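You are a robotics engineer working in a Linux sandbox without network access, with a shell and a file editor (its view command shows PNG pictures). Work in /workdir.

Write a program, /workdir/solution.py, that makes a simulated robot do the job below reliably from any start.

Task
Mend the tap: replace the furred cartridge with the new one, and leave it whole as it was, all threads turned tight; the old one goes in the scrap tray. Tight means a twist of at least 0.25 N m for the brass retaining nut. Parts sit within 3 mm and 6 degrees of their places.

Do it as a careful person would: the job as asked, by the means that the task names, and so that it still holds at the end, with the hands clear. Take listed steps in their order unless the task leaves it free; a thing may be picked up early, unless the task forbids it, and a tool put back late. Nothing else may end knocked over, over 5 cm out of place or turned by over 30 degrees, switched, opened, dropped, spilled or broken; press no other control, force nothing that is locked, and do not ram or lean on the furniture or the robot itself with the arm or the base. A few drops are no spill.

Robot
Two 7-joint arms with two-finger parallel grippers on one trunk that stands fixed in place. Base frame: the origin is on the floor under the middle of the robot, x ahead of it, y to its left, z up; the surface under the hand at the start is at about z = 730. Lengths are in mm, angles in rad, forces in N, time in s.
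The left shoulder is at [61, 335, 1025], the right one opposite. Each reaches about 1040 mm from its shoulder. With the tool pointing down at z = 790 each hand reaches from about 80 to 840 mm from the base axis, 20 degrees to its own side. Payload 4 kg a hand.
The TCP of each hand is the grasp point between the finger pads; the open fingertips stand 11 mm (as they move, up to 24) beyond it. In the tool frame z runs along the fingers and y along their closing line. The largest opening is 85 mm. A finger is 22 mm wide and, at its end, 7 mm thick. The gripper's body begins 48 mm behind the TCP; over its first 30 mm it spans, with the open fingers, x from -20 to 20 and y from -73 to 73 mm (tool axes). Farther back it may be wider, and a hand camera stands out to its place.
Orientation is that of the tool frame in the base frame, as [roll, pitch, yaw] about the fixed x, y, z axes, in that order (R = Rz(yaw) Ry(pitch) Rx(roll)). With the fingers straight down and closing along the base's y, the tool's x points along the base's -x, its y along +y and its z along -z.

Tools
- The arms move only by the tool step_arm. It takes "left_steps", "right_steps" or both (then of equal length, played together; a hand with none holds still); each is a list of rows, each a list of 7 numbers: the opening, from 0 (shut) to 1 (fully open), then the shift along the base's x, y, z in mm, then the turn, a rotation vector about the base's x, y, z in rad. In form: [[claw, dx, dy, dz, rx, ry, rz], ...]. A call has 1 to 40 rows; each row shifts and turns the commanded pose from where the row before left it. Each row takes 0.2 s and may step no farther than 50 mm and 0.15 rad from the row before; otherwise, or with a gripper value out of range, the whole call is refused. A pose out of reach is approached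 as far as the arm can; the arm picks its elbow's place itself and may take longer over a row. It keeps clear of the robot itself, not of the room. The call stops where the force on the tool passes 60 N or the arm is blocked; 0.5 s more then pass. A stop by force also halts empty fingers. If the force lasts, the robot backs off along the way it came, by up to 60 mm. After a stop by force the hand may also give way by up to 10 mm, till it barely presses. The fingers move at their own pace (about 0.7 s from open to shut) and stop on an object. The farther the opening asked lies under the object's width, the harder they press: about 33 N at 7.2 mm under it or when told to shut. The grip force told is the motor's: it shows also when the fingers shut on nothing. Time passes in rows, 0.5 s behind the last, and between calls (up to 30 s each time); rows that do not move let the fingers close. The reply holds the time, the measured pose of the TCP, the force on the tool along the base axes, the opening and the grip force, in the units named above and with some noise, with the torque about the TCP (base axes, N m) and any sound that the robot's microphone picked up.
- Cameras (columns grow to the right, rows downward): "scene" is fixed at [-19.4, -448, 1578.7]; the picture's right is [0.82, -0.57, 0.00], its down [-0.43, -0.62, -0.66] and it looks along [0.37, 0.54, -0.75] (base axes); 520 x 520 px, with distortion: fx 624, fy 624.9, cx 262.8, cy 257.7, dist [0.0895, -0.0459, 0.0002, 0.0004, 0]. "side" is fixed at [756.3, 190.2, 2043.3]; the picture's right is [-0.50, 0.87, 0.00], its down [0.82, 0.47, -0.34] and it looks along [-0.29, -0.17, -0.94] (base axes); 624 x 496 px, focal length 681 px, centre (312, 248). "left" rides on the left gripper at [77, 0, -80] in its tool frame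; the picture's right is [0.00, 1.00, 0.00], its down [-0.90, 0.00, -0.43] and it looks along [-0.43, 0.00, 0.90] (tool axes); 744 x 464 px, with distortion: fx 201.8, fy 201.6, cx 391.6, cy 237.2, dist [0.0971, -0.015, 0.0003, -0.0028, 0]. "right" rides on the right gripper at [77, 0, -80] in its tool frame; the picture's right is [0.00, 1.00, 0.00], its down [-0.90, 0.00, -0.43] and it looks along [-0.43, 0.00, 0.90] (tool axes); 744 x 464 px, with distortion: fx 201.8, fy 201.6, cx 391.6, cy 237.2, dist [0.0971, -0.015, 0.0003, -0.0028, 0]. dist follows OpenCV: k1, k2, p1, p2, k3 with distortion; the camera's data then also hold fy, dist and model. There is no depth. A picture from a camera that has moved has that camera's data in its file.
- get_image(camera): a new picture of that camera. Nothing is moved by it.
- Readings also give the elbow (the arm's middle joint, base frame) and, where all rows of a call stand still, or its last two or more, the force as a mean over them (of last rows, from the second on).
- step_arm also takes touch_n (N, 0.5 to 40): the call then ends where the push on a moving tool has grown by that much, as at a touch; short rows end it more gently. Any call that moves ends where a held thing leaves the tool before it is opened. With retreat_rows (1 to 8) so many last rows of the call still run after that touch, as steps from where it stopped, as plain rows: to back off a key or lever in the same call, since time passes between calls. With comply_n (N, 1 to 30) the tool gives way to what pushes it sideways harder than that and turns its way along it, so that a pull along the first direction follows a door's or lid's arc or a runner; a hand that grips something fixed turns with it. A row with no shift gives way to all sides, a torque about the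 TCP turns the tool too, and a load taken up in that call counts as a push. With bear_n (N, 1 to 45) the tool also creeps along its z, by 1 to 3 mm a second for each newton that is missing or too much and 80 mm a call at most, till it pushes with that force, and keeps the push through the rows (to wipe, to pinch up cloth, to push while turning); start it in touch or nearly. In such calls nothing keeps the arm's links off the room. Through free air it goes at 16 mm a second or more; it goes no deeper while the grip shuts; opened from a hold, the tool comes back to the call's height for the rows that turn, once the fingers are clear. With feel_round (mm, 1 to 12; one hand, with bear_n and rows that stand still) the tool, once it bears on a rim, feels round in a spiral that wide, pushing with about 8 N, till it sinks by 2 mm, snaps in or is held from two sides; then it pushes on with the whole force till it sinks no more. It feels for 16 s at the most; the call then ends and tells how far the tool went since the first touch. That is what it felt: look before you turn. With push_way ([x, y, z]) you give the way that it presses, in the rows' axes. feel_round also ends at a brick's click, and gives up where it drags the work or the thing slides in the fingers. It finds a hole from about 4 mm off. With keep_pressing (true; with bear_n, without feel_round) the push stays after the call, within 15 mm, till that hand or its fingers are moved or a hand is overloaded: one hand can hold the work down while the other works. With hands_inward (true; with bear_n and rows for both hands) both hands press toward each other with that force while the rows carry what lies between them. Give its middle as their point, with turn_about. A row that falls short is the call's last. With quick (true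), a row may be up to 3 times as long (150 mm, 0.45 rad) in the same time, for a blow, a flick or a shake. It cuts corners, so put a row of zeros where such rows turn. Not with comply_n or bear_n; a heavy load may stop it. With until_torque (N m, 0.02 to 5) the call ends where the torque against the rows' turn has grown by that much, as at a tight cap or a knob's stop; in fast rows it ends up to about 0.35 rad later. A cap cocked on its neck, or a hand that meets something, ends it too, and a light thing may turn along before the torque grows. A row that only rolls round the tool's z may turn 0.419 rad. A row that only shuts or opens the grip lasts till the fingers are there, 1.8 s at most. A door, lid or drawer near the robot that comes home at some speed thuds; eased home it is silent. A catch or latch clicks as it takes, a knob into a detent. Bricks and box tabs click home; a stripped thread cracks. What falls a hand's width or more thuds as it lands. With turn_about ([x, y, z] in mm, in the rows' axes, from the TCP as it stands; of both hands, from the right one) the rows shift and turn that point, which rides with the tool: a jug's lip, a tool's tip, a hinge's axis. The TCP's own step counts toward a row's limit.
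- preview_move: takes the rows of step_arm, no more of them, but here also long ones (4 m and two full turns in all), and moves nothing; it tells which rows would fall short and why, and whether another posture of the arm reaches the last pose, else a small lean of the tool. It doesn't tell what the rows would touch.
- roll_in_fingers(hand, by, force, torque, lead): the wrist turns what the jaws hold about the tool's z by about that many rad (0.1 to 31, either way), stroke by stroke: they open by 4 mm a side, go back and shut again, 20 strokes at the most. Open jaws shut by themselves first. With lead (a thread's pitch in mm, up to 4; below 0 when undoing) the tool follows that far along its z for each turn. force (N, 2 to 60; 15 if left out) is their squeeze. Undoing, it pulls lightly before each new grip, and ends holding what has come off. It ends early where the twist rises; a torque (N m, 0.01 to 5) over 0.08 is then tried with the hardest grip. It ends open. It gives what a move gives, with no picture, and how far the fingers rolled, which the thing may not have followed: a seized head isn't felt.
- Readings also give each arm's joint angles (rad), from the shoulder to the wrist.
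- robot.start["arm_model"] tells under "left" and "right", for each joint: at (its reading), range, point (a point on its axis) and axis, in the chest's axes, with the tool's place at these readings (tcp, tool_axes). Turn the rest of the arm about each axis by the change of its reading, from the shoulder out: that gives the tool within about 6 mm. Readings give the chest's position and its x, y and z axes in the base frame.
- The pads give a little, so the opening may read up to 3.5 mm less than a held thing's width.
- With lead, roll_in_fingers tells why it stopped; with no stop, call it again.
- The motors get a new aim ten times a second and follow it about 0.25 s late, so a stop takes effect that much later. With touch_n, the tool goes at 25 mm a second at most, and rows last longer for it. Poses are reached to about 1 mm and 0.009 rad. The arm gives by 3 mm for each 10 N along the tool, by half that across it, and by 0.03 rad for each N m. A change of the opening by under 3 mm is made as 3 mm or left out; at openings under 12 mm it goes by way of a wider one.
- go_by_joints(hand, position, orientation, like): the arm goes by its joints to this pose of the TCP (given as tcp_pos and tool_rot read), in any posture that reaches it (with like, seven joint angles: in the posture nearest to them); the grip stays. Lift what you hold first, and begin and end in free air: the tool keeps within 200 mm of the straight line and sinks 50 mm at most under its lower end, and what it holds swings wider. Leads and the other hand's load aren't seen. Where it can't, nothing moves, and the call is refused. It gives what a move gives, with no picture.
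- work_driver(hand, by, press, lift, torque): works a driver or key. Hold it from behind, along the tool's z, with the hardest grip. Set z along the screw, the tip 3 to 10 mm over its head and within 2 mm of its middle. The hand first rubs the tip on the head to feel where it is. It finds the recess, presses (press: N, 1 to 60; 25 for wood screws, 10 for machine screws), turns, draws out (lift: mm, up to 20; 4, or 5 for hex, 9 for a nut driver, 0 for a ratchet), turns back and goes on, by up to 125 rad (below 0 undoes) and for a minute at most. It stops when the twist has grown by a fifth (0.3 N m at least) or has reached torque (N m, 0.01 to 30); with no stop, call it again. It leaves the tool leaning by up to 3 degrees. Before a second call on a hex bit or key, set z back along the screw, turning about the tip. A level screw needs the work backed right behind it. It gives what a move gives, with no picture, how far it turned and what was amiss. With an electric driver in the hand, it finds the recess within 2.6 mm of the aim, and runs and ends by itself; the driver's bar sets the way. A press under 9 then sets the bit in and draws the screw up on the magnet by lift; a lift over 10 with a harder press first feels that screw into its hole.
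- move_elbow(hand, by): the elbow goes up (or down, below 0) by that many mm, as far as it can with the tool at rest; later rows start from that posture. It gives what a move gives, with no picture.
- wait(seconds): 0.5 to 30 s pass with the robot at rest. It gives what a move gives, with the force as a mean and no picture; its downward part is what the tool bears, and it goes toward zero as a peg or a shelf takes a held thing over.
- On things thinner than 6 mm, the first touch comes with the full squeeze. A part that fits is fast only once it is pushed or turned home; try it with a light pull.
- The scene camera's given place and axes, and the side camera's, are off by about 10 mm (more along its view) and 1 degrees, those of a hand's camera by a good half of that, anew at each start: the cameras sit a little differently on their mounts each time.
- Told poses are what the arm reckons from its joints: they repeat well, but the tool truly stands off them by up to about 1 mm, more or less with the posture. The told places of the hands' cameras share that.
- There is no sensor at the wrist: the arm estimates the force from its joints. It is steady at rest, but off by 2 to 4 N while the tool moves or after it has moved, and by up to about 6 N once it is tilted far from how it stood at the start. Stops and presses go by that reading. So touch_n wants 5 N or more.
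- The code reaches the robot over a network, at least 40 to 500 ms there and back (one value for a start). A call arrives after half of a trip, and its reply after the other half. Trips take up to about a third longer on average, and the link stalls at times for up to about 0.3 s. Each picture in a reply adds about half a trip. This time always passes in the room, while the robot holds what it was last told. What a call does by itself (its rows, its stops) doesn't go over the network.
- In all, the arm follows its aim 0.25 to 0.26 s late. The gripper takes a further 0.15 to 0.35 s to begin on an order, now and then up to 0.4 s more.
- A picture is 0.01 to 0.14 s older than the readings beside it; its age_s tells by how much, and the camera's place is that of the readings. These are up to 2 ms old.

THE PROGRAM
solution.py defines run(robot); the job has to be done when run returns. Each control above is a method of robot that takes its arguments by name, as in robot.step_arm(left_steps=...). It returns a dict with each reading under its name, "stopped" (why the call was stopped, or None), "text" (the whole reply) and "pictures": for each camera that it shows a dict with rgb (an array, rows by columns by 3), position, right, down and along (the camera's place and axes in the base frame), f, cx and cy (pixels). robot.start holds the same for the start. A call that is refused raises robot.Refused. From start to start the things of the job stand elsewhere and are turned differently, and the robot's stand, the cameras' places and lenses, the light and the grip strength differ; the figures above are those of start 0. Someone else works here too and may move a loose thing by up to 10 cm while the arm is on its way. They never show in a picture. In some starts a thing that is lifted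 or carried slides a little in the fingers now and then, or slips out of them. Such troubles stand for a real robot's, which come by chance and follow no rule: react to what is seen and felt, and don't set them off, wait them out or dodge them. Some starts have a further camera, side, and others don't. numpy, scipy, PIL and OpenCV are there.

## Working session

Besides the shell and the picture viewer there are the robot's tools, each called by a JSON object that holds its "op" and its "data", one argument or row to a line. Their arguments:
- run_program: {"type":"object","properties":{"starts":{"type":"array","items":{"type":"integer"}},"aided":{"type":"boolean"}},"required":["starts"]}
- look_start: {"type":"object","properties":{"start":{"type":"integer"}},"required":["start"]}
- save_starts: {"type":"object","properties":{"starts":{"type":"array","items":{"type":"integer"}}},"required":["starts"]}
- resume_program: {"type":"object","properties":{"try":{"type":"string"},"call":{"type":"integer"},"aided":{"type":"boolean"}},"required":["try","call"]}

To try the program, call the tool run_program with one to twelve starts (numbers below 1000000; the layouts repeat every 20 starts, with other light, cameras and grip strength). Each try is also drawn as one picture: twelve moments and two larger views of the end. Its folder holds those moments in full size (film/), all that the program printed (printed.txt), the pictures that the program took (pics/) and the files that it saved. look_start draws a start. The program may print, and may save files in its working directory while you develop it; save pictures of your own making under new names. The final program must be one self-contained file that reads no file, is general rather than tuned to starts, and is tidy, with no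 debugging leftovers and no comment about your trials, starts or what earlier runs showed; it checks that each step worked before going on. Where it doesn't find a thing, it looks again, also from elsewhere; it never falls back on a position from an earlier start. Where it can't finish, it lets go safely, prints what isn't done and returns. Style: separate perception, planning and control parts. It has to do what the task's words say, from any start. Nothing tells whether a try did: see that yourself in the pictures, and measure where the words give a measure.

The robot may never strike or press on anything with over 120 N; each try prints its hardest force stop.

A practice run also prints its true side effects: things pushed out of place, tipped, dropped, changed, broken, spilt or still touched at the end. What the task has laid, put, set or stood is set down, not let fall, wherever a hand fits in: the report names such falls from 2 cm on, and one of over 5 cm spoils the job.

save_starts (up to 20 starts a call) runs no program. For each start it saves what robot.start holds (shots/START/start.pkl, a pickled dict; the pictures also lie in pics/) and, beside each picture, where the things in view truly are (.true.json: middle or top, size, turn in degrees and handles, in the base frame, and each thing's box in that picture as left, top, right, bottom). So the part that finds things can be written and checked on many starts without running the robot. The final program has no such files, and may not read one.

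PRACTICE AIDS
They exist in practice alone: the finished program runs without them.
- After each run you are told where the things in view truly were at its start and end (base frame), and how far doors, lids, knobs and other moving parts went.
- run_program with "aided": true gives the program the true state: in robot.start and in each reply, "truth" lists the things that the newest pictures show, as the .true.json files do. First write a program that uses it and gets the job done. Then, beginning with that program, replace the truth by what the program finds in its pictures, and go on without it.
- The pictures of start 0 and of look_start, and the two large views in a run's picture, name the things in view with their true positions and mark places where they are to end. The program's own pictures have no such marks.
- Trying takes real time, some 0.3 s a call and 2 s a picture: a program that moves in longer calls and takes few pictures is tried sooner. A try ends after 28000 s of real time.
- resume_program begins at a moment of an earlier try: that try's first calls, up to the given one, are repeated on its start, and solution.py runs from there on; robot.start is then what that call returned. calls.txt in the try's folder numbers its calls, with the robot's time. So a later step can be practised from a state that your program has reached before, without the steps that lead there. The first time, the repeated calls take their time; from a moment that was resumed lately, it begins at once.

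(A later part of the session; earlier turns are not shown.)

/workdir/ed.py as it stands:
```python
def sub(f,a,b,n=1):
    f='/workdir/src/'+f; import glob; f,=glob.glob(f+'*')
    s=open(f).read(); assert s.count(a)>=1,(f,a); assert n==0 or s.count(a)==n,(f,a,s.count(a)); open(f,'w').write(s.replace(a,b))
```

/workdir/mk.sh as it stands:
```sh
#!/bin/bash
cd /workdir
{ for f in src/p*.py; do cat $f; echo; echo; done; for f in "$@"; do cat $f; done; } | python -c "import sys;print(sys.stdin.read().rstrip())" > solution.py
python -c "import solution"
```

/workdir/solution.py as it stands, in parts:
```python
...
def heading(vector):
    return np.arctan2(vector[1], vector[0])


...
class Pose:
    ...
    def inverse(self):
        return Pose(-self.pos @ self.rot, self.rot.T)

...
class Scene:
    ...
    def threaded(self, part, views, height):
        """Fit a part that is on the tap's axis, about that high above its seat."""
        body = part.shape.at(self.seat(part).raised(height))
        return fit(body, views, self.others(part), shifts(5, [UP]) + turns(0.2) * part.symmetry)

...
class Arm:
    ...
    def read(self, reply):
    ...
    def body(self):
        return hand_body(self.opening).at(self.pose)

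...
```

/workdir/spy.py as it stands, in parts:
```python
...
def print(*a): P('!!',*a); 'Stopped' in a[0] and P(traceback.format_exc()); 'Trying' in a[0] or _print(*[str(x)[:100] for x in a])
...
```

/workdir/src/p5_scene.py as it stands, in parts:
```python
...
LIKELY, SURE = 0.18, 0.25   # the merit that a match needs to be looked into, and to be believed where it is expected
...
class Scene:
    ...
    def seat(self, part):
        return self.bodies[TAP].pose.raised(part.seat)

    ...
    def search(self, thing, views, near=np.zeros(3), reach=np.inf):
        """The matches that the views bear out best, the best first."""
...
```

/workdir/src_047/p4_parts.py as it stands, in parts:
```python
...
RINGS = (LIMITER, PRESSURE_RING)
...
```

```bash
cd /workdir && cat st.py | head -30; python st.py 049 2>&1 | cut -c1-200 | head -50; grep -H "!!" runs/049*/out.txt | grep -v mended | cut -c10-140
```

```text
import re,sys,glob,collections,numpy as np
D=collections.defaultdict(list)
for f in sorted(sum([glob.glob(f'/workdir/runs/{r}*/out.txt') for r in sys.argv[1:]],[])):
    tag=''
    for l in open(f):
        m=re.match(r'\s+#\d+ pic\d+ (\S+)',l)
        if m: tag=[x for x in m[1].split('/') if x not in('look','picture','advance','look_at')]; tag=tag[-1] if tag else 'after'
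        m=re.match(r'\* (follow|held|seated|examine|gripped) (.*?) (True|False|m\d).*m(-?[\d.]+)\(e(\S+) w(\S+) c(\S+) s([\d.]+)\)(.*)',l)
        if m:
            e=re.search(r'err \[(.*?)\]',m[9]) or re.search(r'\[(.*?)\]',m[9]); e=[float(x) for x in e[1].split()] if e else [np.nan]*3
            D[m[1],m[2],tag].append([float(m[i]) for i in range(4,9)]+e)
for k,v in sorted(D.items()):
    v=np.array(v); print('%-44s n%-3d m%.2f/%.2f e%.2f w%.2f c%.2f s%.2f'%(' '.join(k),len(v),v[:,0].min(),np.median(v[:,0]),*v[:,1:5].min(0)),'mean',np.round(np.nanmean(v[:,5:],0),1),'max',np.round(np.nanmax(np.abs(v[:,5:]),0),1))
examine limiter ring find                    n1   m0.54/0.54 e0.54 w0.50 c0.88 s1.00 mean [-0.2 -0.2  0.5] max [0.2 0.2 0.5]
examine pressure ring find                   n6   m0.19/0.46 e0.19 w0.16 c0.54 s0.68 mean [-0.3 -0.1 -0.2] max [1.2 1.  0.2]
examine retaining nut find                   n1   m0.83/0.83 e0.83 w0.84 c0.90 s1.00 mean [-1.1  0.5  0.2] max [1.1 0.5 0.2]
follow dome cover after                      n12  m0.50/0.56 e0.50 w0.49 c0.48 s1.00 mean [0.1 0.5 0. ] max [1.3 1.8 0. ]
follow dome cover approach                   n12  m0.50/0.64 e0.56 w0.47 c0.33 s1.00 mean [-0.8  0.2  0. ] max [1.3 1.4 0. ]
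follow furred cartridge after                n24  m0.40/0.47 e0.40 w0.35 c0.69 s1.00 mean [-0.3  0.3  0.5] max [1.2 1.7 0.5]
follow lever after                           n12  m0.49/0.55 e0.55 w0.37 c0.73 s0.77 mean [-0.4 -0.4  0. ] max [1.5 1.4 0. ]
follow lever approach                        n12  m0.61/0.69 e0.64 w0.47 c0.60 s1.00 mean [0.3 0.  0. ] max [1.4 0.9 0. ]
follow limiter ring after                    n12  m0.44/0.47 e0.44 w0.43 c0.72 s1.00 mean [0.1 0.1 0.5] max [0.8 1.1 0.5]
follow limiter ring approach                 n13  m0.43/0.47 e0.43 w0.44 c0.75 s1.00 mean [0.3 0.  0.5] max [1.  1.4 0.5]
follow new cartridge after                   n3   m0.48/0.58 e0.48 w0.49 c0.70 s1.00 mean [-0.8  0.   0.4] max [1.1 0.7 0.5]
follow new cartridge approach                n15  m0.43/0.49 e0.43 w0.34 c0.62 s0.96 mean [-0.3  0.1  0. ] max [1.5 1.5 1. ]
follow pressure ring after                   n13  m0.54/0.59 e0.54 w0.51 c0.66 s1.00 mean [-0.4 -0.1 -0.2] max [0.7 1.3 0.2]
follow pressure ring approach                n21  m0.13/0.57 e0.13 w0.24 c0.55 s0.67 mean [-0.3  0.7 -0.2] max [ 2.1 12.1  0.2]
follow retaining nut after                   n12  m0.70/0.74 e0.70 w0.73 c0.86 s1.00 mean [-0.7  0.   0.2] max [1.4 1.5 0.2]
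follow retaining nut approach                n13  m0.70/0.75 e0.70 w0.72 c0.86 s1.00 mean [-0.5  0.   0.2] max [1.  1.2 0.2]
follow scrap tray after                      n12  m0.48/0.53 e0.48 w0.39 c0.91 s1.84 mean [2.5 1.2 0. ] max [5.1 4.  0. ]
follow scrap tray set_down                   n12  m0.36/0.41 e0.36 w0.37 c0.72 s1.50 mean [0.4 0.3 0. ] max [4.9 2.6 0. ]
follow tap approach                          n72  m0.34/0.46 e0.34 w0.26 c0.61 s1.41 mean [-0.4  0.2 -0.5] max [2.7 2.9 0.5]
follow tap insert                            n87  m0.34/0.41 e0.34 w0.33 c0.56 s1.72 mean [-0.3  0.2 -0.5] max [2.4 1.4 0.5]
follow tap mount                             n74  m0.38/0.45 e0.38 w0.34 c0.62 s2.15 mean [-0.4  0.2 -0.5] max [2.4 1.6 0.5]
follow tap steady                            n24  m0.35/0.42 e0.35 w0.32 c0.75 s2.44 mean [-0.5  0.5 -0.5] max [1.2 1.9 0.5]
gripped dome cover take                      n24  m0.51/0.57 e0.51 w0.47 c0.32 s0.99 mean [-0.4  0.2 -1. ] max [2.2 1.7 1. ]
gripped furred cartridge take                n12  m0.33/0.39 e0.35 w0.31 c0.47 s0.54 mean [-0.2  0.1 -0.1] max [1.  0.8 0.5]
gripped lever take                           n24  m0.35/0.56 e0.35 w0.28 c0.57 s0.69 mean [-0.6 -0.1  0. ] max [1.6 1.8 0. ]
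gripped limiter ring take                    n25  m0.26/0.37 e0.26 w0.25 c0.53 s0.74 mean [ 0.3  0.1 -0.1] max [1.  1.7 0.5]
gripped new cartridge take                   n15  m0.38/0.46 e0.38 w0.38 c0.54 s0.83 mean [-0.6  0.3 -0.8] max [2.1 1.1 2. ]
gripped pressure ring take                   n29  m0.22/0.37 e0.26 w0.22 c0.71 s0.48 mean [-0.6 -0.  -0.2] max [4.1 1.  1.2]
gripped retaining nut take                   n25  m0.56/0.73 e0.56 w0.50 c0.68 s0.75 mean [-0.5  0.1 -0.3] max [1.3 0.8 0.8]
held dome cover insert                       n12  m0.55/0.69 e0.59 w0.54 c0.36 s0.99 mean [-1.   0.  -0.6] max [1.6 1.7 1.3]
held dome cover set_down                     n12  m0.59/0.64 e0.59 w0.57 c0.47 s0.99 mean [-0.1  0.3 -0.6] max [1.4 1.4 1.1]
held furred cartridge set_down               n12  m0.45/0.51 e0.45 w0.41 c0.55 s0.81 mean [-0.3  0.2  0.1] max [1.7 0.7 0.9]
held lever insert                            n12  m0.52/0.61 e0.52 w0.49 c0.62 s0.84 mean [-0.2  0.2  0.3] max [1.  0.9 0.7]
held lever set_down                          n12  m0.40/0.47 e0.40 w0.36 c0.67 s0.69 mean [-0.4 -0.3  1. ] max [2.  1.7 2.3]
held limiter ring insert                     n12  m0.43/0.47 e0.43 w0.34 c0.82 s0.99 mean [0.1 0.  0.5] max [0.7 0.9 1.3]
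held limiter ring set_down                   n12  m0.43/0.53 e0.45 w0.33 c0.68 s0.95 mean [0.2 0.3 0.3] max [0.9 1.3 0.9]
held new cartridge insert                    n14  m0.38/0.42 e0.38 w0.38 c0.70 s0.82 mean [-0.6  0.2 -0.4] max [1.6 0.8 2.2]
held new cartridge set_down                  n3   m0.55/0.56 e0.55 w0.43 c0.59 s0.89 mean [-0.9  0.6 -0. ] max [1.  1.7 0.1]
held pressure ring insert                    n23  m0.33/0.49 e0.33 w0.26 c0.76 s0.92 mean [ 0.2 -0.5  0.8] max [2.4 1.8 3.4]
held pressure ring set_down                  n13  m0.51/0.60 e0.53 w0.39 c0.69 s0.95 mean [-1.1  0.1 -0.7] max [2.5 1.1 2.4]
held retaining nut insert                    n14  m0.60/0.69 e0.60 w0.53 c0.88 s0.98 mean [-0.5  0.  -0.2] max [1.1 1.5 1.4]
held retaining nut set_down                  n12  m0.67/0.74 e0.67 w0.62 c0.71 s0.98 mean [-0.6  0.  -0.3] max [1.7 1.3 1.7]
seated dome cover mount                      n12  m0.52/0.58 e0.52 w0.49 c0.83 s0.90 mean [ 0.   0.  -0.1] max [0.  0.  0.6]
seated lever mount                           n12  m0.42/0.52 e0.42 w0.45 c0.89 s0.67 mean [ 0.  -0.  -1.2] max [0.  0.6 1.7]
seated limiter ring mount                    n12  m0.42/0.45 e0.42 w0.39 c0.53 s0.77 mean [0.  0.  0.4] max [0.  0.  1.3]
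seated new cartridge mount                   n12  m0.40/0.45 e0.40 w0.34 c0.70 s0.69 mean [0.  0.  0.5] max [0.  0.  1.5]
seated pressure ring mount                   n14  m0.20/0.37 e0.30 w0.15 c0.65 s0.68 mean [0.  0.  1.4] max [0.  0.  4.4]
seated retaining nut mount                   n12  m0.41/0.44 e0.41 w0.40 c0.64 s0.85 mean [ 0.   0.  -1.5] max [0.  0.  2.7]
start171/out.txt:!! Trying again: the fingers shut to 0.0 mm on the pressure ring
start173/out.txt:!! Trying again: the fingers shut to 0.0 mm on the pressure ring
start178/out.txt:!! Trying again: the right hand did not arrive (stopped in row 16 (right hand): the held thing left the tool; the 
start178/out.txt:!! Trying again: the right hand did not arrive (stopped in row 22 (right hand): the held thing left the tool; the 
start181/out.txt:!! Trying again: the right hand did not arrive (stopped in row 16 (right hand): the held thing left the tool; the 
start181/out.txt:!! Trying again: the pressure ring does not sit in its place
start181/out.txt:!! Trying again: the pressure ring does not sit in its place
start181/out.txt:!! Trying again: the pressure ring does not go onto the tap
```

```bash
cd /workdir && grep -n "pressure ring\|!!" runs/049_start181/out.txt | sed -n '8,70p' | cut -c1-190
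```

```text
202:* plan pressure ring right [ 673. -286.  755.] [ 0.  0. -0.] -> [ 672. -288.  730.] 0 True   0.2s
205:* follow pressure ring True m0.53(e0.53 w0.50 c0.82 s1.00) err [-1.4  0.2 -0.2] tilt 0/0 0s
206:* plan pressure ring right [ 673. -286.  755.] [ 0.  0. -0.] -> [ 672. -288.  730.] 0 True   0.1s
212:* gripped pressure ring True m0.33(e0.39 w0.26 c0.78 s0.95) err [-1.2 -0.  -0.2] tilt 0/0 moved [ 0.2 -0.2  0. ]
216:* held pressure ring m0.51(e0.53 w0.39 c0.78 s0.95) -> m0.51(e0.53 w0.39 c0.78 s0.95) moved [0.  0.  0.3] 0.0deg err [-1.1 -0.6  0.4] tilt 0/0
222:* follow pressure ring True m0.54(e0.54 w0.51 c0.79 s1.00) err [-0.6  0.3 -0.2] tilt 0/0 0s
282:* plan pressure ring right [ 671. -287.  755.] [ 0.  0. -0.] -> [581. -70. 839.] 0 True   0.2s
285:* follow pressure ring True m0.52(e0.52 w0.47 c0.79 s1.00) err [-0.5  0.2 -0.2] tilt 0/0 0s
286:* plan pressure ring right [ 671. -287.  755.] [ 0.  0. -0.] -> [581. -70. 839.] 0 True   0.1s
293:* gripped pressure ring True m0.37(e0.41 w0.29 c0.80 s0.95) err [-0.5 -0.4 -0.2] tilt 0/0 moved [ 0.  -0.6  0. ]
297:* held pressure ring m0.50(e0.50 w0.38 c0.84 s0.96) -> m0.50(e0.50 w0.38 c0.84 s0.96) moved [0.  0.  0.3] 0.0deg err [-1.  -0.3  0.9] tilt 0/0
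318:* seated pressure ring False m0.39(e0.39 w0.32 c0.65 s0.75) [0.  0.  4.4] [839.0, 847.0]
319:!! Trying again: the pressure ring does not sit in its place
326:* search pressure ring ['m0.49(e0.49 w0.43 c0.61 s0.96) [582. -70. 858.]'] err [ 0.8  0.3 15.3] tilt 0/0 3s
331:* search pressure ring ['m0.39(e0.39 w0.33 c0.71 s0.74) [582. -70. 846.]'] err [0.8 0.3 3.2] tilt 0/0 4s
332:* examine pressure ring True m0.19(e0.19 w0.16 c0.54 s0.94) err [ 0.8  0.3 -0.2] tilt 0/0
333:* plan pressure ring right [582. -70. 864.] [ 0.  0. -0.] -> [582. -70. 839.] 0 True   0.1s
336:* follow pressure ring True m0.42(e0.42 w0.36 c0.72 s0.69) err [-0.9 -0.1 -0.2] tilt 0/0 0s
337:* plan pressure ring right [580. -70. 864.] [ 0.  0. -0.] -> [582. -70. 839.] 0 True   0.1s
343:* gripped pressure ring True m0.22(e0.27 w0.22 c0.90 s0.48) err [-1.7 -0.4 -0.2] tilt 0/0 moved [-0.8 -0.3  0. ]
347:* held pressure ring m0.51(e0.51 w0.39 c0.84 s0.94) -> m0.51(e0.51 w0.39 c0.84 s0.94) moved [ 0.   0.  -1.1] 0.0deg err [-1.6 -0.8 -1.2] tilt 0/0
360:* held pressure ring m0.49(e0.50 w0.38 c0.84 s0.94) -> m0.49(e0.50 w0.38 c0.84 s0.94) moved [0.  0.  0.1] 0.0deg err [-2.2 -0.5 -1.7] tilt 0/0
377:* seated pressure ring False m0.20(e0.30 w0.15 c0.79 s0.74) [0.  0.  3.1] [839.0, 847.0]
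378:!! Trying again: the pressure ring does not sit in its place
385:* search pressure ring ['m0.44(e0.44 w0.37 c0.57 s0.96) [582. -70. 859.]'] err [-0.1 -1.  15.9] tilt 0/0 3s
390:* search pressure ring ['m0.34(e0.35 w0.26 c0.71 s0.70) [582. -70. 844.]'] err [-0.1 -1.   1.1] tilt 0/0 3s
391:* examine pressure ring True m0.37(e0.38 w0.28 c0.73 s0.68) err [-0.1 -1.  -0.2] tilt 0/0
392:* plan pressure ring right [582. -70. 864.] [ 0.  0. -0.] -> [582. -70. 839.] 0 True   0.1s
395:* follow pressure ring True m0.37(e0.37 w0.35 c0.65 s0.67) err [ 2.1  0.2 -0.2] tilt 0/0 0s
396:* plan pressure ring right [584. -69. 864.] [ 0.  0. -0.] -> [582. -70. 839.] 0 True   0.1s
402:* gripped pressure ring True m0.30(e0.31 w0.24 c0.83 s0.58) err [ 4.1 -1.  -0.2] tilt 0/0 moved [ 1.  -1.2  0. ]
406:* held pressure ring m0.18(e0.18 w0.17 c0.54 s0.93) -> m0.39(e0.40 w0.30 c0.80 s0.93) moved [-1.7 -0.   3.8] 1.8deg err [ 2.3 -0.9  3. ] tilt 2/0
426:* held pressure ring m0.36(e0.36 w0.29 c0.76 s0.93) -> m0.36(e0.36 w0.29 c0.76 s0.93) moved [ 0.   0.  -0.9] 0.0deg err [ 2.2 -1.8  2.4] tilt 0/3
442:* held pressure ring m0.38(e0.38 w0.29 c0.79 s0.93) -> m0.38(e0.38 w0.29 c0.79 s0.93) moved [0.  0.  0.7] 0.0deg err [ 2.4 -1.   3.4] tilt 0/1
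456:* held pressure ring m0.35(e0.35 w0.27 c0.76 s0.93) -> m0.35(e0.35 w0.27 c0.76 s0.93) moved [ 0.   0.  -0.8] 0.0deg err [ 2.3 -1.5  2.1] tilt 0/3
473:* held pressure ring m0.38(e0.38 w0.29 c0.81 s0.93) -> m0.38(e0.38 w0.29 c0.81 s0.93) moved [0.  0.  0.9] 0.0deg err [ 1.7 -1.8  3. ] tilt 0/1
488:* held pressure ring m0.35(e0.37 w0.27 c0.81 s0.93) -> m0.35(e0.37 w0.27 c0.81 s0.93) moved [0. 0. 0.] 0.0deg err [ 2.1 -1.   3.3] tilt 0/1
500:* held pressure ring m0.36(e0.37 w0.28 c0.77 s0.93) -> m0.36(e0.37 w0.28 c0.77 s0.93) moved [0. 0. 0.] 0.0deg err [ 2.2 -1.4  2.9] tilt 0/1
514:* held pressure ring m0.33(e0.33 w0.26 c0.77 s0.93) -> m0.33(e0.33 w0.26 c0.77 s0.93) moved [ 0.   0.  -0.4] 0.0deg err [ 1.9 -1.   2.2] tilt 0/3
525:!! Trying again: the pressure ring does not go onto the tap
535:* search pressure ring ['m0.42(e0.42 w0.38 c0.63 s1.00) [ 667. -286.  734.]'] err [-0.2  1.2 -0.2] tilt 0/0 3s
540:* search pressure ring ['m0.53(e0.53 w0.50 c0.79 s1.00) [ 666. -287.  734.]'] err [-0.6  0.4 -0.2] tilt 0/0 2s
541:* examine pressure ring True m0.49(e0.49 w0.47 c0.75 s1.00) err [-0.6  0.4 -0.2] tilt 0/0
542:* plan pressure ring right [ 666. -287.  755.] [ 0.  0. -0.] -> [581. -70. 839.] 0 True   0.1s
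545:* follow pressure ring True m0.53(e0.53 w0.51 c0.82 s1.00) err [-0.6  0.4 -0.2] tilt 0/0 0s
546:* plan pressure ring right [ 666. -287.  755.] [ 0.  0. -0.] -> [581. -70. 839.] 0 True   0.1s
552:* gripped pressure ring True m0.40(e0.42 w0.31 c0.81 s0.93) err [-0.6 -0.7 -0.2] tilt 0/0 moved [-0.1 -0.1  0. ]
556:* held pressure ring m0.49(e0.50 w0.38 c0.83 s0.93) -> m0.49(e0.50 w0.38 c0.83 s0.93) moved [0.  0.  0.2] 0.0deg err [-0.8 -0.3 -0.2] tilt 0/0
575:* seated pressure ring True m0.40(e0.40 w0.33 c0.72 s0.74) [0.  0.  2.8] [839.0, 847.0]
778:!! The tap is mended.
```

```bash
cd /workdir && for s in 171 173; do grep -B14 -A1 "fingers shut to" runs/049_start$s/out.txt | cut -c1-170; echo; done; grep -h -B2 "seated retaining" runs/049*/out.txt | grep seated | cut -c1-120
```

```text
* seated new cartridge True m0.49(e0.49 w0.39 c0.72 s0.71) [0. 0. 0.] [802.0, 881.0]
  #228 t430 advance/approach/choose/send_home l [480.0, 334.8, 1080.9] F [1.0, 0.1, 1.7] Tz 0.15 op 42.5   
  #229 t431 advance/approach/choose/send_home l [479.8, 335.2, 1080.1] F [1.8, 0.5, 1.9] Tz 0.11 op 42.5   
* plan pressure ring right [ 463. -270.  755.] [ 0.  0. -0.] -> [481. -20. 839.] 0 True   0.2s
  #231 t436 advance/approach/travel r [463.2, -270.6, 809.3] F [1.2, 2.4, 1.5] Tz 0.05 op 54.4   
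  #232 pic38 advance/approach/look/picture
* follow pressure ring True m0.61(e0.61 w0.56 c0.75 s1.00) err [-0.5 -0.9 -0.2] tilt 0/0 0s
* plan pressure ring right [ 463. -270.  755.] [ 0.  0. -0.] -> [481. -20. 839.] 0 True   0.2s
  #234 t438 advance/take r [463.6, -269.4, 804.4] F [-0.2, 1.6, 2.0] Tz 0.21 op 54.4   
  #235 t440 advance/take r [463.2, -270.2, 763.6] F [1.7, 0.5, 0.4] Tz 0.16 op 54.4   
  #236 t441 advance/take r [464.0, -269.9, 755.1] F [-0.1, 0.8, 0.5] Tz 0.06 op 54.4   
  #237 t442 advance/take r [463.8, -270.3, 755.2] F [0.4, 0.9, -1.7] Tz 0.08 op 54.4   
  #238 t443 advance/take r [463.2, -269.6, 755.4] F [2.0, 1.0, 0.6] Tz 0.07 op 54.4   
  #239 t445 advance/take r [463.2, -269.3, 755.3] F [-0.2, 2.0, -0.2] Tz -0.02 op 0.0   
!! Trying again: the fingers shut to 0.0 mm on the pressure ring
  #240 t446 let_go r [463.2, -269.7, 755.7] F [0.9, 1.9, -0.5] Tz 0.05 op 14.8   

* seated new cartridge True m0.47(e0.47 w0.39 c0.72 s0.71) [0. 0. 0.] [802.0, 881.0]
  #210 t401 advance/approach/choose/send_home l [479.5, 335.7, 1081.1] F [-0.5, -2.1, 0.0] Tz -0.09 op 41.4   
  #211 t402 advance/approach/choose/send_home l [480.1, 335.2, 1080.0] F [-0.5, -1.4, -0.2] Tz -0.15 op 41.4   
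* plan pressure ring right [ 558. -255.  755.] [ 0.  0. -0.] -> [ 482. -120.  839.] 0 True   0.3s
  #213 t407 advance/approach/travel r [557.8, -254.9, 809.5] F [0.0, -0.8, -0.1] Tz 0.18 op 54.8   
  #214 pic34 advance/approach/look/picture
* follow pressure ring True m0.56(e0.56 w0.52 c0.71 s1.00) err [-0.3 -0.1 -0.2] tilt 0/0 0s
* plan pressure ring right [ 559. -254.  755.] [ 0.  0. -0.] -> [ 482. -120.  839.] 0 True   0.1s
  #216 t409 advance/take r [558.6, -254.7, 805.1] F [0.4, 0.0, 0.6] Tz 0.12 op 54.8   
  #217 t411 advance/take r [558.0, -254.8, 762.2] F [0.5, -0.6, -0.8] Tz 0.16 op 54.8   
  #218 t412 advance/take r [558.9, -254.8, 754.8] F [-0.6, 0.1, -0.8] Tz 0.27 op 54.8   
  #219 t413 advance/take r [558.7, -254.7, 754.8] F [-0.6, 0.1, -0.9] Tz 0.26 op 54.8   
  #220 t414 advance/take r [558.0, -254.4, 754.8] F [0.0, 0.1, -1.2] Tz 0.15 op 54.8   
  #221 t416 advance/take r [558.2, -254.1, 755.3] F [0.4, -0.4, -1.0] Tz 0.06 op 0.0   
!! Trying again: the fingers shut to 0.0 mm on the pressure ring
  #222 t417 let_go r [558.2, -254.1, 755.3] F [0.3, -0.4, -1.0] Tz 0.06 op 14.8   

* seated retaining nut True m0.43(e0.43 w0.42 c0.69 s0.86) [ 0.   0.  -2.7] [826.0, 851.0]
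* seated retaining nut True m0.45(e0.45 w0.45 c0.68 s0.86) [ 0.   0.  -1.7] [826.0, 851.0]
* seated retaining nut True m0.46(e0.46 w0.46 c0.68 s0.87) [ 0.   0.  -0.9] [826.0, 851.0]
* seated retaining nut True m0.43(e0.43 w0.40 c0.64 s0.87) [ 0.   0.  -1.4] [826.0, 851.0]
* seated retaining nut True m0.45(e0.45 w0.45 c0.70 s0.86) [ 0.   0.  -1.1] [826.0, 851.0]
* seated retaining nut True m0.41(e0.41 w0.42 c0.67 s0.86) [ 0.   0.  -1.1] [826.0, 851.0]
* seated retaining nut True m0.42(e0.42 w0.42 c0.66 s0.88) [ 0.   0.  -1.1] [826.0, 851.0]
* seated retaining nut True m0.44(e0.44 w0.45 c0.65 s0.88) [ 0.   0.  -1.5] [826.0, 851.0]
* seated retaining nut True m0.46(e0.46 w0.46 c0.69 s0.87) [ 0.   0.  -0.8] [826.0, 851.0]
* seated retaining nut True m0.44(e0.44 w0.43 c0.68 s0.85) [ 0.   0.  -2.3] [826.0, 851.0]
* seated retaining nut True m0.46(e0.46 w0.45 c0.67 s0.86) [ 0.  0. -1.] [826.0, 851.0]
* seated retaining nut True m0.41(e0.41 w0.41 c0.66 s0.87) [ 0.   0.  -2.2] [826.0, 851.0]
```

```bash
cd /workdir && python - <<'E'
from ed import sub
sub('p5','''        """Whether the view shows the part at the height and heading of its seat."""''','''        """Whether the view shows the part at its seat and rightly headed. Its height is told better by touch."""''')
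sub('p5','match.merit > SURE and abs(off.pos[2]) < 2.8 and','match.merit > (LIKELY if part in RINGS else SURE) and off.pos[2] < 4.8 and')
E
grep -n -A5 "def is_seated" src/p5*; cat src/p0* src/p1* src/p3*
```

```text
219:    def is_seated(self, part, view):
220-        """Whether the view shows the part at its seat and rightly headed. Its height is told better by touch."""
221-        match = self.threaded(part, [view], 0)
222-        off = self.seat(part).inverse() @ match.body.pose
223-        return match.merit > (LIKELY if part in RINGS else SURE) and off.pos[2] < 4.8 and abs(heading(off.rot[:, 0])) < 0.07
224-
"""Mends a mixer tap: takes it apart, scraps the furred cartridge, fits the new one and puts it together again.

Perception fits models of the things to the pictures of the hand cameras. Planning chooses grips, places and routes
on a height map of the table. Control makes the moves, checks each by sight and feel, and takes a part anew if it was
moved or has slipped. Lengths are in mm, angles in rad, forces in N.
"""
import contextlib
import copy
import functools
import itertools
from dataclasses import dataclass, replace

import cv2
import numpy as np
from scipy.spatial.transform import Rotation

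# ======================================================================================================================
# Geometry
# ======================================================================================================================

UP = np.array([0.0, 0.0, 1.0])
OPEN = 85.0
FLIP = np.diag([1.0, -1.0, -1.0])
NO_POINTS = np.zeros((0, 3))


def first(count, items):
    return itertools.islice(items, count)


def turn(vector):
    """Rotation matrix (or matrices) of a rotation vector (or vectors)."""
    return Rotation.from_rotvec(np.asarray(vector, float)).as_matrix()


def turn_between(old, new):
    return Rotation.from_matrix(new @ old.T).as_rotvec()


def wrap(angle):
    return (angle + np.pi) % (2 * np.pi) - np.pi


def heading(vector):
    return np.arctan2(vector[1], vector[0])


def level(angle):
    """The level unit vector with that heading."""
    return np.array([np.cos(angle), np.sin(angle), 0.0])


class Pose:
    """A frame: its origin and, as columns, its axes."""

    def __init__(self, pos=(0, 0, 0), rot=np.eye(3)):
        self.pos, self.rot = np.array(pos, float), rot

    def __matmul__(self, inner):
        return Pose(self.outward(inner.pos), self.rot @ inner.rot)

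    def inverse(self):
        return Pose(-self.pos @ self.rot, self.rot.T)

    def outward(self, points):
        return points @ self.rot.T + self.pos

    def inward(self, points):
        return (points - self.pos) @ self.rot

    def is_near(self, other, distance):
        return np.linalg.norm(self.pos - other.pos) < distance and np.trace(self.rot.T @ other.rot) > 2.9

    def shifted(self, shift):
        return Pose(self.pos + shift, self.rot)

    def raised(self, height):
        return self.shifted(UP * height)

    def backed(self, way):
        """Drawn back along its own z."""
        return self.shifted(-way * self.rot[:, 2])


def attitude(yaw, swing=np.zeros(3)):
    """Tool axes: fingers down, camera toward `yaw`, and all that swung about a level axis."""
    return turn(swing) @ turn(UP * yaw) @ FLIP


def yaw_and_swing(rot):
    """The inverse of `attitude`."""
    swing = np.cross(-UP, rot[:, 2])
    swing *= np.arccos(np.clip(-rot[2, 2], -1, 1)) / max(np.linalg.norm(swing), 1e-9)
    return heading(turn(-swing) @ rot[:, 0]), swing
# ======================================================================================================================
# Perception: pictures
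# ======================================================================================================================

# Brightness, red against green and blue against green (logarithms, the table's wood being 0): mean, spread.
COLOURS = {
    "wood": ((0.0, 0.0, 0.0), (0.6, 0.07, 0.07)),
    "board": ((0.25, -0.03, -0.11), (0.25, 0.04, 0.05)),
    "grey": ((0.3, -0.22, 0.22), (0.7, 0.08, 0.08)),
    "black": ((-1.3, -0.18, 0.18), (0.45, 0.14, 0.14)),
    "red": ((-1.0, 0.65, 0.12), (0.7, 0.25, 0.15)),
    "blue": ((-0.5, -0.5, 0.58), (0.7, 0.16, 0.18)),
    "brass": ((-0.2, 0.05, -0.6), (0.9, 0.2, 0.25)),
    "olive": ((-0.5, -0.11, -0.08), (0.5, 0.06, 0.08)),
}


class View:
    """One picture with its lens, the camera's pose, the table's colour in it and what hides part of it."""

    def __init__(self, picture, camera, wood=None, cover=()):
        self.camera, self.eye, self.wood, self.cover = camera, camera.pos, wood, list(cover)
        self.rgb, self.layers = picture["rgb"].astype(np.float32), {}
        self.focal = np.float32([picture["f"], picture.get("fy", picture["f"])])
        self.centre = np.float32([picture["cx"], picture["cy"]])
        self.dist = np.float32(picture.get("dist", np.zeros(5)))

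    def project(self, points):
        """Pixels (column, row) of points; what is out of sight lands far outside."""
        x, y, depth = np.moveaxis(self.camera.inward(points).astype(np.float32), -1, 0)
        x, y = x / np.maximum(depth, 1), y / np.maximum(depth, 1)
        r2 = x * x + y * y
        k1, k2, p1, p2, k3 = self.dist
        gain = 1 + r2 * (k1 + r2 * (k2 + r2 * k3)) + 2 * (p1 * y + p2 * x)
        pixels = np.stack([(x * gain + p2 * r2) * self.focal[0] + self.centre[0],
                           (y * gain + p1 * r2) * self.focal[1] + self.centre[1]], -1)
        pixels[(r2 > 4.5) | (depth < 1)] = -1e4
        return pixels

    def shows(self, points, cover):
        """Which points lie in the picture and behind none of those bodies."""
        pixels = self.project(points)
        seen = np.all((pixels > 0) & (pixels < np.array(self.rgb.shape[1::-1]) - 1), -1)
        rays = self.eye - points
        ends = self.eye - 25 * rays / np.linalg.norm(rays, axis=-1, keepdims=True)
        for body in cover + self.cover:
            seen[seen] = ~body.hides(points[seen], ends[seen])
        return seen

    def layer(self, kind, blur=0.0):
        """A picture of how well each pixel has a colour, is "speckled", or lies on "edges" (by doubled angle)."""
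        if (kind, blur) in self.layers:
            return self.layers[kind, blur]
        if blur:
            layer = smooth(self.layer(kind), blur)
        elif kind in COLOURS:
            tones = np.log((smooth(self.rgb, 0.6) + 6) / (self.wood + 6))
            mean, spread = COLOURS[kind]
            off = (tones @ np.array([[0, 1, 0], [1, -1, -1], [0, 0, 1]]) - mean) / spread
            layer = 1 / (1 + (np.sum(off ** 2, 2) / 4) ** 2)
        else:
            tones = smooth(np.log(self.rgb + 30), 0.6)
            across, down = (cv2.Sobel(tones, -1, *way, scale=1 / 8) for way in ((1, 0), (0, 1)))
            edges = np.dstack([(across ** 2 - down ** 2).sum(2), 2 * (across * down).sum(2)])
            energy = smooth((across ** 2 + down ** 2).sum(2), 2.5)
            if kind == "edges":
                layer = edges / (2 * energy + 0.002)[..., None]
            else:
                corners = energy - np.linalg.norm(smooth(edges, 2.5), axis=2)
                layer = self.layer("grey") * corners / (corners + 0.005)
        self.layers[kind, blur] = layer.astype(np.float32)
        return self.layers[kind, blur]

    def without(self, bodies):
        """The same view, but blind to the edges that these bodies account for."""
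        view, edges = copy.copy(self), self.layer("edges").copy()
        for body in bodies:
            points = body.marks(self.eye)[0]
            points = points[self.shows(points, bodies)]
            radii = 1.5 + 1.5 * self.focal[0] / np.linalg.norm(points - self.eye, axis=1)
            for (column, row), radius in zip(self.project(points), radii):
                cv2.circle(edges, (round(column), round(row)), round(radius), (0, 0), -1)
        view.layers = {("edges", 0.0): edges}
        return view

    def sample(self, image, points):
        """The values of an image where a two-dimensional array of points is seen; 0 outside."""
        return cv2.remap(image, self.project(points), None, cv2.INTER_LINEAR)


def smooth(image, blur):
    return cv2.GaussianBlur(image, (0, 0), blur)
# ======================================================================================================================
# Perception: fitting bodies to pictures
# ======================================================================================================================

def shifts(reach, axes=np.eye(3)[:2]):
    """Freedoms of a fit: shifts along these axes, by default the level ones."""
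    return [np.r_[axis * reach, 0, 0, 0] for axis in axes]


def turns(reach, axes=(UP,)):
    """Freedoms of a fit: turns about these axes, by default the upright one."""
    return [np.r_[0, 0, 0, axis * reach] for axis in axes]


class Sighting:
    """The points on a body's edges and faces that a view should show, in the body's own frame."""

    def __init__(self, body, view, cover):
        edges, ways, dots, colours = body.marks(view.eye)
        points = np.r_[edges, dots]
        facing = ~body.hides(points, np.broadcast_to(view.eye, points.shape))
        seen = facing.copy()
        seen[facing] = view.shows(points[facing], cover)
        on_edge, on_face = np.split(seen, [len(edges)])
        self.view, self.share = view, seen.sum() / min(facing.sum(), 500)
        self.edges, self.ways = body.pose.inward(edges[on_edge]), ways[on_edge] @ body.pose.rot
        self.faces = {colour: body.pose.inward(dots[on_face & (colours == colour)]) for colour in set(colours[on_face])}

    def agreement(self, body, changes, step):
        """How well the picture shows the body after each small change (shift, turn about its middle).

        Gives three pairs of a sum and its weight: for the edges, for the edges that run in the direction
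        least borne out, and for the faces' colours.
        """
        view, middle, sums = self.view, body.middle(), np.zeros((3, 2, len(changes)))
        blur = 0.7 * 2 ** max(0, round(np.log2(step * view.focal[0] / np.linalg.norm(view.eye - middle))))
        rots, centres = turn(changes[:, 3:]).transpose(0, 2, 1), middle + changes[:, None, :3]

        def sample(kind, points):
            return view.sample(view.layer(kind, blur), (body.pose.outward(points) - middle) @ rots + centres)

        if len(self.edges):
            run = view.project(body.pose.outward(self.edges + self.ways)) - view.project(body.pose.outward(self.edges))
            weights, angles = np.minimum(np.linalg.norm(run, axis=1), 1), 2 * np.arctan2(run[:, 1], run[:, 0])
            doubled = np.c_[np.cos(angles), np.sin(angles)]
            found = -np.sum(sample("edges", self.edges) * doubled, -1) * weights
            for row, values in enumerate((found, weights)):
                sums[0, row] = values.sum(-1)
                sums[1, row] = values.sum(-1) - np.linalg.norm(values @ doubled, axis=-1)
        for colour, dots in self.faces.items():
            sums[2, 0] += sample(colour, dots).sum(1)
            sums[2, 1] += len(dots)
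        return sums


@dataclass
class Match:
    """A body as fitted to pictures: how its edges, its worst edges and its colours agree, and how much shows."""
    body: Body
    edges: float
    worst: float
    colours: float
    share: float

    @property
    def merit(self):
        return min(self.edges, 1.3 * self.worst) * min(self.colours / 0.4, 1) * min(self.share / 0.6, 1)


def best_first(matches):
    return sorted(matches, key=lambda match: -match.merit)


def fit(body, views, cover, freedoms, finest=0.1):
    """Search from coarse to fine for the pose near the body's own that the pictures bear out best.

    Each freedom is the largest change that is tried at first, either way; `finest` is the last step in mm.
    """
    freedoms = np.array(freedoms)
    count = 3 if len(freedoms) < 4 else 2
    grid = np.array(list(itertools.product(np.arange(-count, count + 1) / count, repeat=len(freedoms))))
    sighted_at = np.inf
    while True:
        if np.abs(body.skin() - sighted_at).max() > 2:
            sighted_at, sightings = body.skin(), [Sighting(body, view, cover) for view in views]
        changes, step = grid @ freedoms, np.linalg.norm(freedoms[:, :3], axis=1).max() / count
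        sums = sum(sighting.agreement(body, changes, step) for sighting in sightings)
        edges, worst, colours = sums[:, 0] / (sums[:, 1] + [[10], [10], [3]])
        best = np.argmax(edges + 0.3 * colours - 1e-4 * np.sum(grid ** 2, 1))
        rot, middle = turn(changes[best, 3:]), body.middle()
        body = body.at(Pose(middle + changes[best, :3] - rot @ middle, rot) @ body.pose)
        if step < finest:
            return Match(body, edges[best], worst[best], colours[best], max(sighting.share for sighting in sightings))
        freedoms = freedoms / 2
```

```bash
cd /workdir && cat src/p2*; grep -h "press " runs/049*/out.txt | grep -i -c snap; python - <<'E'
import glob,re
for f in sorted(glob.glob('/workdir/runs/049*/out.txt')):
    L=[l for l in open(f) if 'tighten' in l]
    tz=[float(re.search(r'Tz (\S+)',l)[1]) for l in L]
    P=[l for l in open(f) if '/press ' in l]
    print(f[-11:-8],'tighten Tz',tz[-2],'->',tz[-1],'snaps',sum('snap' in l for l in P),'max press',max(float(re.search(r'F \[.*, (.*?)\]',l)[1]) for l in P))
E
```

```text
# ======================================================================================================================
# Perception: solids and bodies
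# ======================================================================================================================

class Lathe:
    """A solid of revolution about z. Each corner (r, z, colour) gives the colour of the face after it."""

    FINE, MARGIN = 4, 40

    def __init__(self, *corners):
        self.corners = corners
        outline = np.array([corner[:2] for corner in corners], float) + [0, self.MARGIN]
        columns, rows = ((outline.max(0) + self.MARGIN) * self.FINE).astype(int)
        inside = cv2.fillPoly(np.zeros((rows, columns), np.uint8), [np.round(outline * self.FINE).astype(np.int32)], 1)
        self.depths = (cv2.distanceTransform(1 - inside, cv2.DIST_L2, 5)
                       - cv2.distanceTransform(inside, cv2.DIST_L2, 5)) / self.FINE
        radii, heights = np.array([corner[:2] for corner in corners]).T
        self.box = Block(*[(-radii.max(), radii.max())] * 2, (heights.min(), heights.max()))

    def distance(self, points):
        """From the surface, below 0 inside; no more than about MARGIN is told."""
        rows = np.clip((points[..., 2] + self.MARGIN) * self.FINE + 0.5, 0, self.depths.shape[0] - 1)
        columns = np.minimum(np.hypot(points[..., 0], points[..., 1]) * self.FINE + 0.5, self.depths.shape[1] - 1)
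        return self.depths[rows.astype(int), columns.astype(int)]

    def hides(self, starts, ends):
        """Which of these lines of sight pass through it."""
        enter, leave = self.box.crossing(starts, ends)
        hidden = enter < leave
        shares = np.linspace(enter[hidden], leave[hidden], 40)[..., None]
        hidden[hidden] = self.distance(starts[hidden] + shares * (ends - starts)[hidden]).min(0) < -0.3
        return hidden

    def skin(self):
        """Points all over the surface."""
        rings = []
        for (r, z, _), (r2, z2, _) in zip(self.corners, self.corners[1:] + self.corners[:1]):
            for share in np.arange(0, 1, 12 / np.hypot(r2 - r, z2 - z)):
                rings.append(circle(r + share * (r2 - r), z + share * (z2 - z), 8))
        return np.concatenate(rings)

    def marks(self, eye):
        edges, ways, dots, colours = [], [], [NO_POINTS], []
        bearing, away = heading(eye), np.hypot(eye[0], eye[1])
        for (r, z, colour), (r2, z2, _) in zip(self.corners, self.corners[1:] + self.corners[:1]):
            if r > 0:
                edges += [circle(r, z, 2.5)]
                ways += [np.cross(UP, edges[-1]) / r]
            if r == r2 and z2 > z and away > r:
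                heights = np.arange(z + 1.5, z2 - 1, 2.5)[:, None]
                for angle in bearing + np.arccos(r / away) * np.array([-1, 1]):
                    edges += [r * level(angle) + heights * UP]
                    ways += [np.tile(UP, (len(heights), 1))]
            if colour:
                count = int((r + r2) * np.hypot(r2 - r, z2 - z) / 8) + 1
                angles, share = np.arange(count) * 2.4, np.linspace(0.25, 0.75, count)
                radii = r + share * (r2 - r)
                dots += [np.c_[radii * np.cos(angles), radii * np.sin(angles), z + share * (z2 - z)]]
                colours += [colour] * count
        return np.concatenate(edges), np.concatenate(ways), np.concatenate(dots), colours


class Block:
    """A box that spans the given ranges of x, y and z; `colour` is that of its top and bottom."""

    def __init__(self, xs, ys, zs, colour=None):
        self.low, self.high = np.sort(np.array([xs, ys, zs], float)).T
        self.colour = colour

    def distance(self, points):
        beyond = np.maximum(self.low - points, points - self.high)
        return np.linalg.norm(np.maximum(beyond, 0), axis=-1) + np.minimum(beyond.max(-1), 0)

    def crossing(self, starts, ends):
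        """The shares of their length at which these lines enter and leave the box."""
        ways = ends - starts + 1e-9
        near, far = (self.low + 0.3 - starts) / ways, (self.high - 0.3 - starts) / ways
        return np.minimum(near, far).max(-1, initial=0), np.maximum(near, far).min(-1, initial=1)

    def hides(self, starts, ends):
        return np.less(*self.crossing(starts, ends))

    def skin(self):
        spans = [np.linspace(a, b, int((b - a) / 10) + 2) for a, b in zip(self.low, self.high)]
        points = np.stack(np.meshgrid(*spans), -1).reshape(-1, 3)
        return points[self.distance(points) > -0.1]

    def marks(self, eye):
        edges, ways = [], []
        for axis, corner in itertools.product(range(3), itertools.product(*zip(self.low, self.high))):
            if corner[axis] == self.low[axis]:
                along = np.arange(1.5, self.high[axis] - self.low[axis] - 1, 2.0)[:, None]
                edges += [corner + along * np.eye(3)[axis]]
                ways += [np.tile(np.eye(3)[axis], (len(along), 1))]
        spans = [np.linspace(a, b, int((b - a) ** 0.5) + 2)[1:-1] for a, b in zip(self.low[:2], self.high[:2])]
        dots = np.concatenate([level_grid(*spans, z).reshape(-1, 3) for z in (self.low[2], self.high[2])])
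        dots = dots if self.colour else NO_POINTS
        return np.concatenate(edges), np.concatenate(ways), dots, [self.colour] * len(dots)


class Wires:
    """Straight edges without a solid."""

    def __init__(self, lines):
        self.lines = lines

    def hides(self, starts, ends):
        return np.zeros(len(starts), bool)

    def skin(self):
        return self.lines.reshape(-1, 3)

    def marks(self, eye):
        edges = [np.linspace(a, b, int(np.linalg.norm(b - a) / 1.5) + 2)[1:-1] for a, b in self.lines]
        ways = [np.tile((b - a) / np.linalg.norm(b - a), (len(line), 1)) for (a, b), line in zip(self.lines, edges)]
        return np.concatenate(edges), np.concatenate(ways), NO_POINTS, []


def circle(radius, height, spacing):
    angles = np.linspace(0, 2 * np.pi, int(2 * np.pi * radius / spacing) + 1, endpoint=False)
    return np.c_[radius * np.cos(angles), radius * np.sin(angles), np.full_like(angles, height)]


def level_grid(xs, ys, height):
    x, y = np.meshgrid(xs, ys, indexing="ij")
    return np.stack([x, y, np.full_like(x, height)], -1)


class Body:
    """Solids, or other bodies, together at a pose."""

    def __init__(self, *solids):
        self.solids, self.pose = solids, Pose()
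        self.points = np.concatenate([solid.skin() for solid in solids])

    def at(self, pose):
        moved = copy.copy(self)
        moved.pose = pose
        return moved

    def moved(self, frame):
        return self.at(frame @ self.pose)

    def stood(self, spot):
        """Shifted to rest on a level surface at that spot."""
        return self.at(self.pose.shifted(spot - [*self.middle()[:2], self.skin()[:, 2].min()]))

    def distance(self, points):
        inner = self.pose.inward(points)
        return np.min([solid.distance(inner) for solid in self.solids], 0)

    def hides(self, starts, ends):
        starts, ends = self.pose.inward(starts), self.pose.inward(ends)
        return np.any([solid.hides(starts, ends) for solid in self.solids], 0)

    def skin(self):
        return self.pose.outward(self.points)

    def middle(self):
        return self.pose.outward(self.points.mean(0))

    def tilt(self):
        return np.arccos(np.clip(self.pose.rot[2, 2], -1, 1))

    def marks(self, eye):
        """Points on edges with their directions, and points on faces with their colours."""
        shares = [solid.marks(self.pose.inward(eye)) for solid in self.solids]
        edges, ways, dots, colours = (np.concatenate(kind) for kind in zip(*shares))
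        return self.pose.outward(edges), ways @ self.pose.rot.T, self.pose.outward(dots), colours


def fingertip(opening):
    """How far the fingertips stand beyond the TCP."""
    return np.sqrt(56.8 ** 2 - (opening / 2 - 5.44) ** 2) - 32.04


@functools.lru_cache
def hand_body(opening):
    """The gripper, its camera and the wrist, in the tool frame."""
    half, tip = opening / 2, fingertip(opening)
    solids = [Block((-20, 20), (-45 - opening / 3, 45 + opening / 3), (-100, -48)),
              Block((-42, 42), (-45, 45), (-330, -75)), Block((-58, -20), (-20, 20), (-100, -58)),
              Block((35, 100), (-16, 16), (-125, -74)), Block((35, 88), (-46, 46), (-185, -140))]
    for side in (-1, 1):
        solids += [Block((-11, 11), (side * half, side * (half + 7)), (tip - 38, tip)),
                   Block((-16, 16), (side * half, side * (half + 24)), (-50, tip - 36))]
    return Body(*solids)


def finger_edges():
    """The edges of the wide open fingers that the hand's camera sees."""
    lines = np.array([[(11, 1.35, -37.5), (11, 1.35, -4)], [(11, 6.45, -37.5), (11, 6.45, -4)],
                      [(-11, 0, -37.5), (-11, 0, -4)], [(-7, 0, -0.3), (7, 0, -0.3)],
                      [(11, 1.4, -37.5), (11, 6.4, -37.5)], [(11, 0, -3.8), (11, 6.4, -3.8)],
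                      [(-11, -0.5, -37.5), (-11, 2.6, -37.5)]]) + [0, OPEN / 2, fingertip(OPEN)]
    return Body(Wires(np.r_[lines, lines * [1, -1, 1]]))
24
167 tighten Tz 0.37 -> -0.19 snaps 2 max press 25.4
168 tighten Tz 0.24 -> -0.27 snaps 2 max press 35.7
169 tighten Tz 0.39 -> -0.11 snaps 2 max press 34.5
170 tighten Tz 0.92 -> 0.28 snaps 2 max press 38.1
171 tighten Tz 0.55 -> 0.02 snaps 2 max press 28.1
172 tighten Tz 0.7 -> -0.01 snaps 2 max press 32.5
173 tighten Tz 0.87 -> 0.02 snaps 2 max press 18.7
174 tighten Tz 0.43 -> -0.04 snaps 2 max press 21.3
178 tighten Tz 0.73 -> 0.04 snaps 2 max press 35.9
179 tighten Tz 0.78 -> 0.15 snaps 2 max press 30.3
180 tighten Tz 0.74 -> 0.05 snaps 2 max press 23.1
181 tighten Tz 0.78 -> 0.06 snaps 2 max press 37.8
```

```bash
cd /workdir && python - <<'E'
from ed import sub
sub('p5','''        match = self.threaded(part, [view], 0)
        off = self.seat(part).inverse() @ match.body.pose
        return match.merit > (LIKELY if part in RINGS else SURE) and off.pos[2] < 4.8 and abs(heading(off.rot[:, 0])) < 0.07
''','''        match, least = self.threaded(part, [view], 0), LIKELY if part in RINGS else SURE
        off = self.seat(part).inverse() @ match.body.pose
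        return match.merit > least and off.pos[2] < 4.8 and abs(heading(off.rot[:, 0])) < 0.07
''')
E
./mk.sh && awk 'length>120' solution.py | wc -l; wc -l solution.py; grep -n -i "truth\|open(\|pickle\|trial\b\|start [0-9]" solution.py; python -m pyflakes solution.py 2>&1 | head; cp solution.py final_a.py; md5sum solution.py
```

```text
0
1707 solution.py
1069:            trial = pose.shifted(share * (arm.home.pos - pose.pos) * [1, 1, 0])
1070:            trial = trial.raised(max(0, wanting(self.wide + 25, trial.outward(hand_body(OPEN).skin()))))
1071:            if arm.reaches(trial) and arm.reaches(self.overhead(trial)):
1072:                return trial
python3.13: No module named pyflakes
3377474b8b8f58c594ac33d83a572325  solution.py
```

```bash
cd /workdir && sed -i 's/\btrial\b/option/g' src/p6_plan.py && ./mk.sh && awk 'length>120' solution.py | wc -l; python - <<'E'
import ast,re
s=open('/workdir/solution.py').read(); t=ast.parse(s)
names=[n.name for n in ast.walk(t) if isinstance(n,(ast.FunctionDef,ast.ClassDef))]+[x.id for n in t.body if isinstance(n,ast.Assign) for g in n.targets for x in ast.walk(g) if isinstance(x,ast.Name)]
print('unused:',[n for n in set(names) if len(re.findall(r'\b'+n+r'\b',s))<2 and not n.startswith('__')])
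E
cp solution.py final_a.py; md5sum solution.py
```

```text
0
unused: []
321cdd210fd31ce01e042edeff4c63c8  solution.py
```

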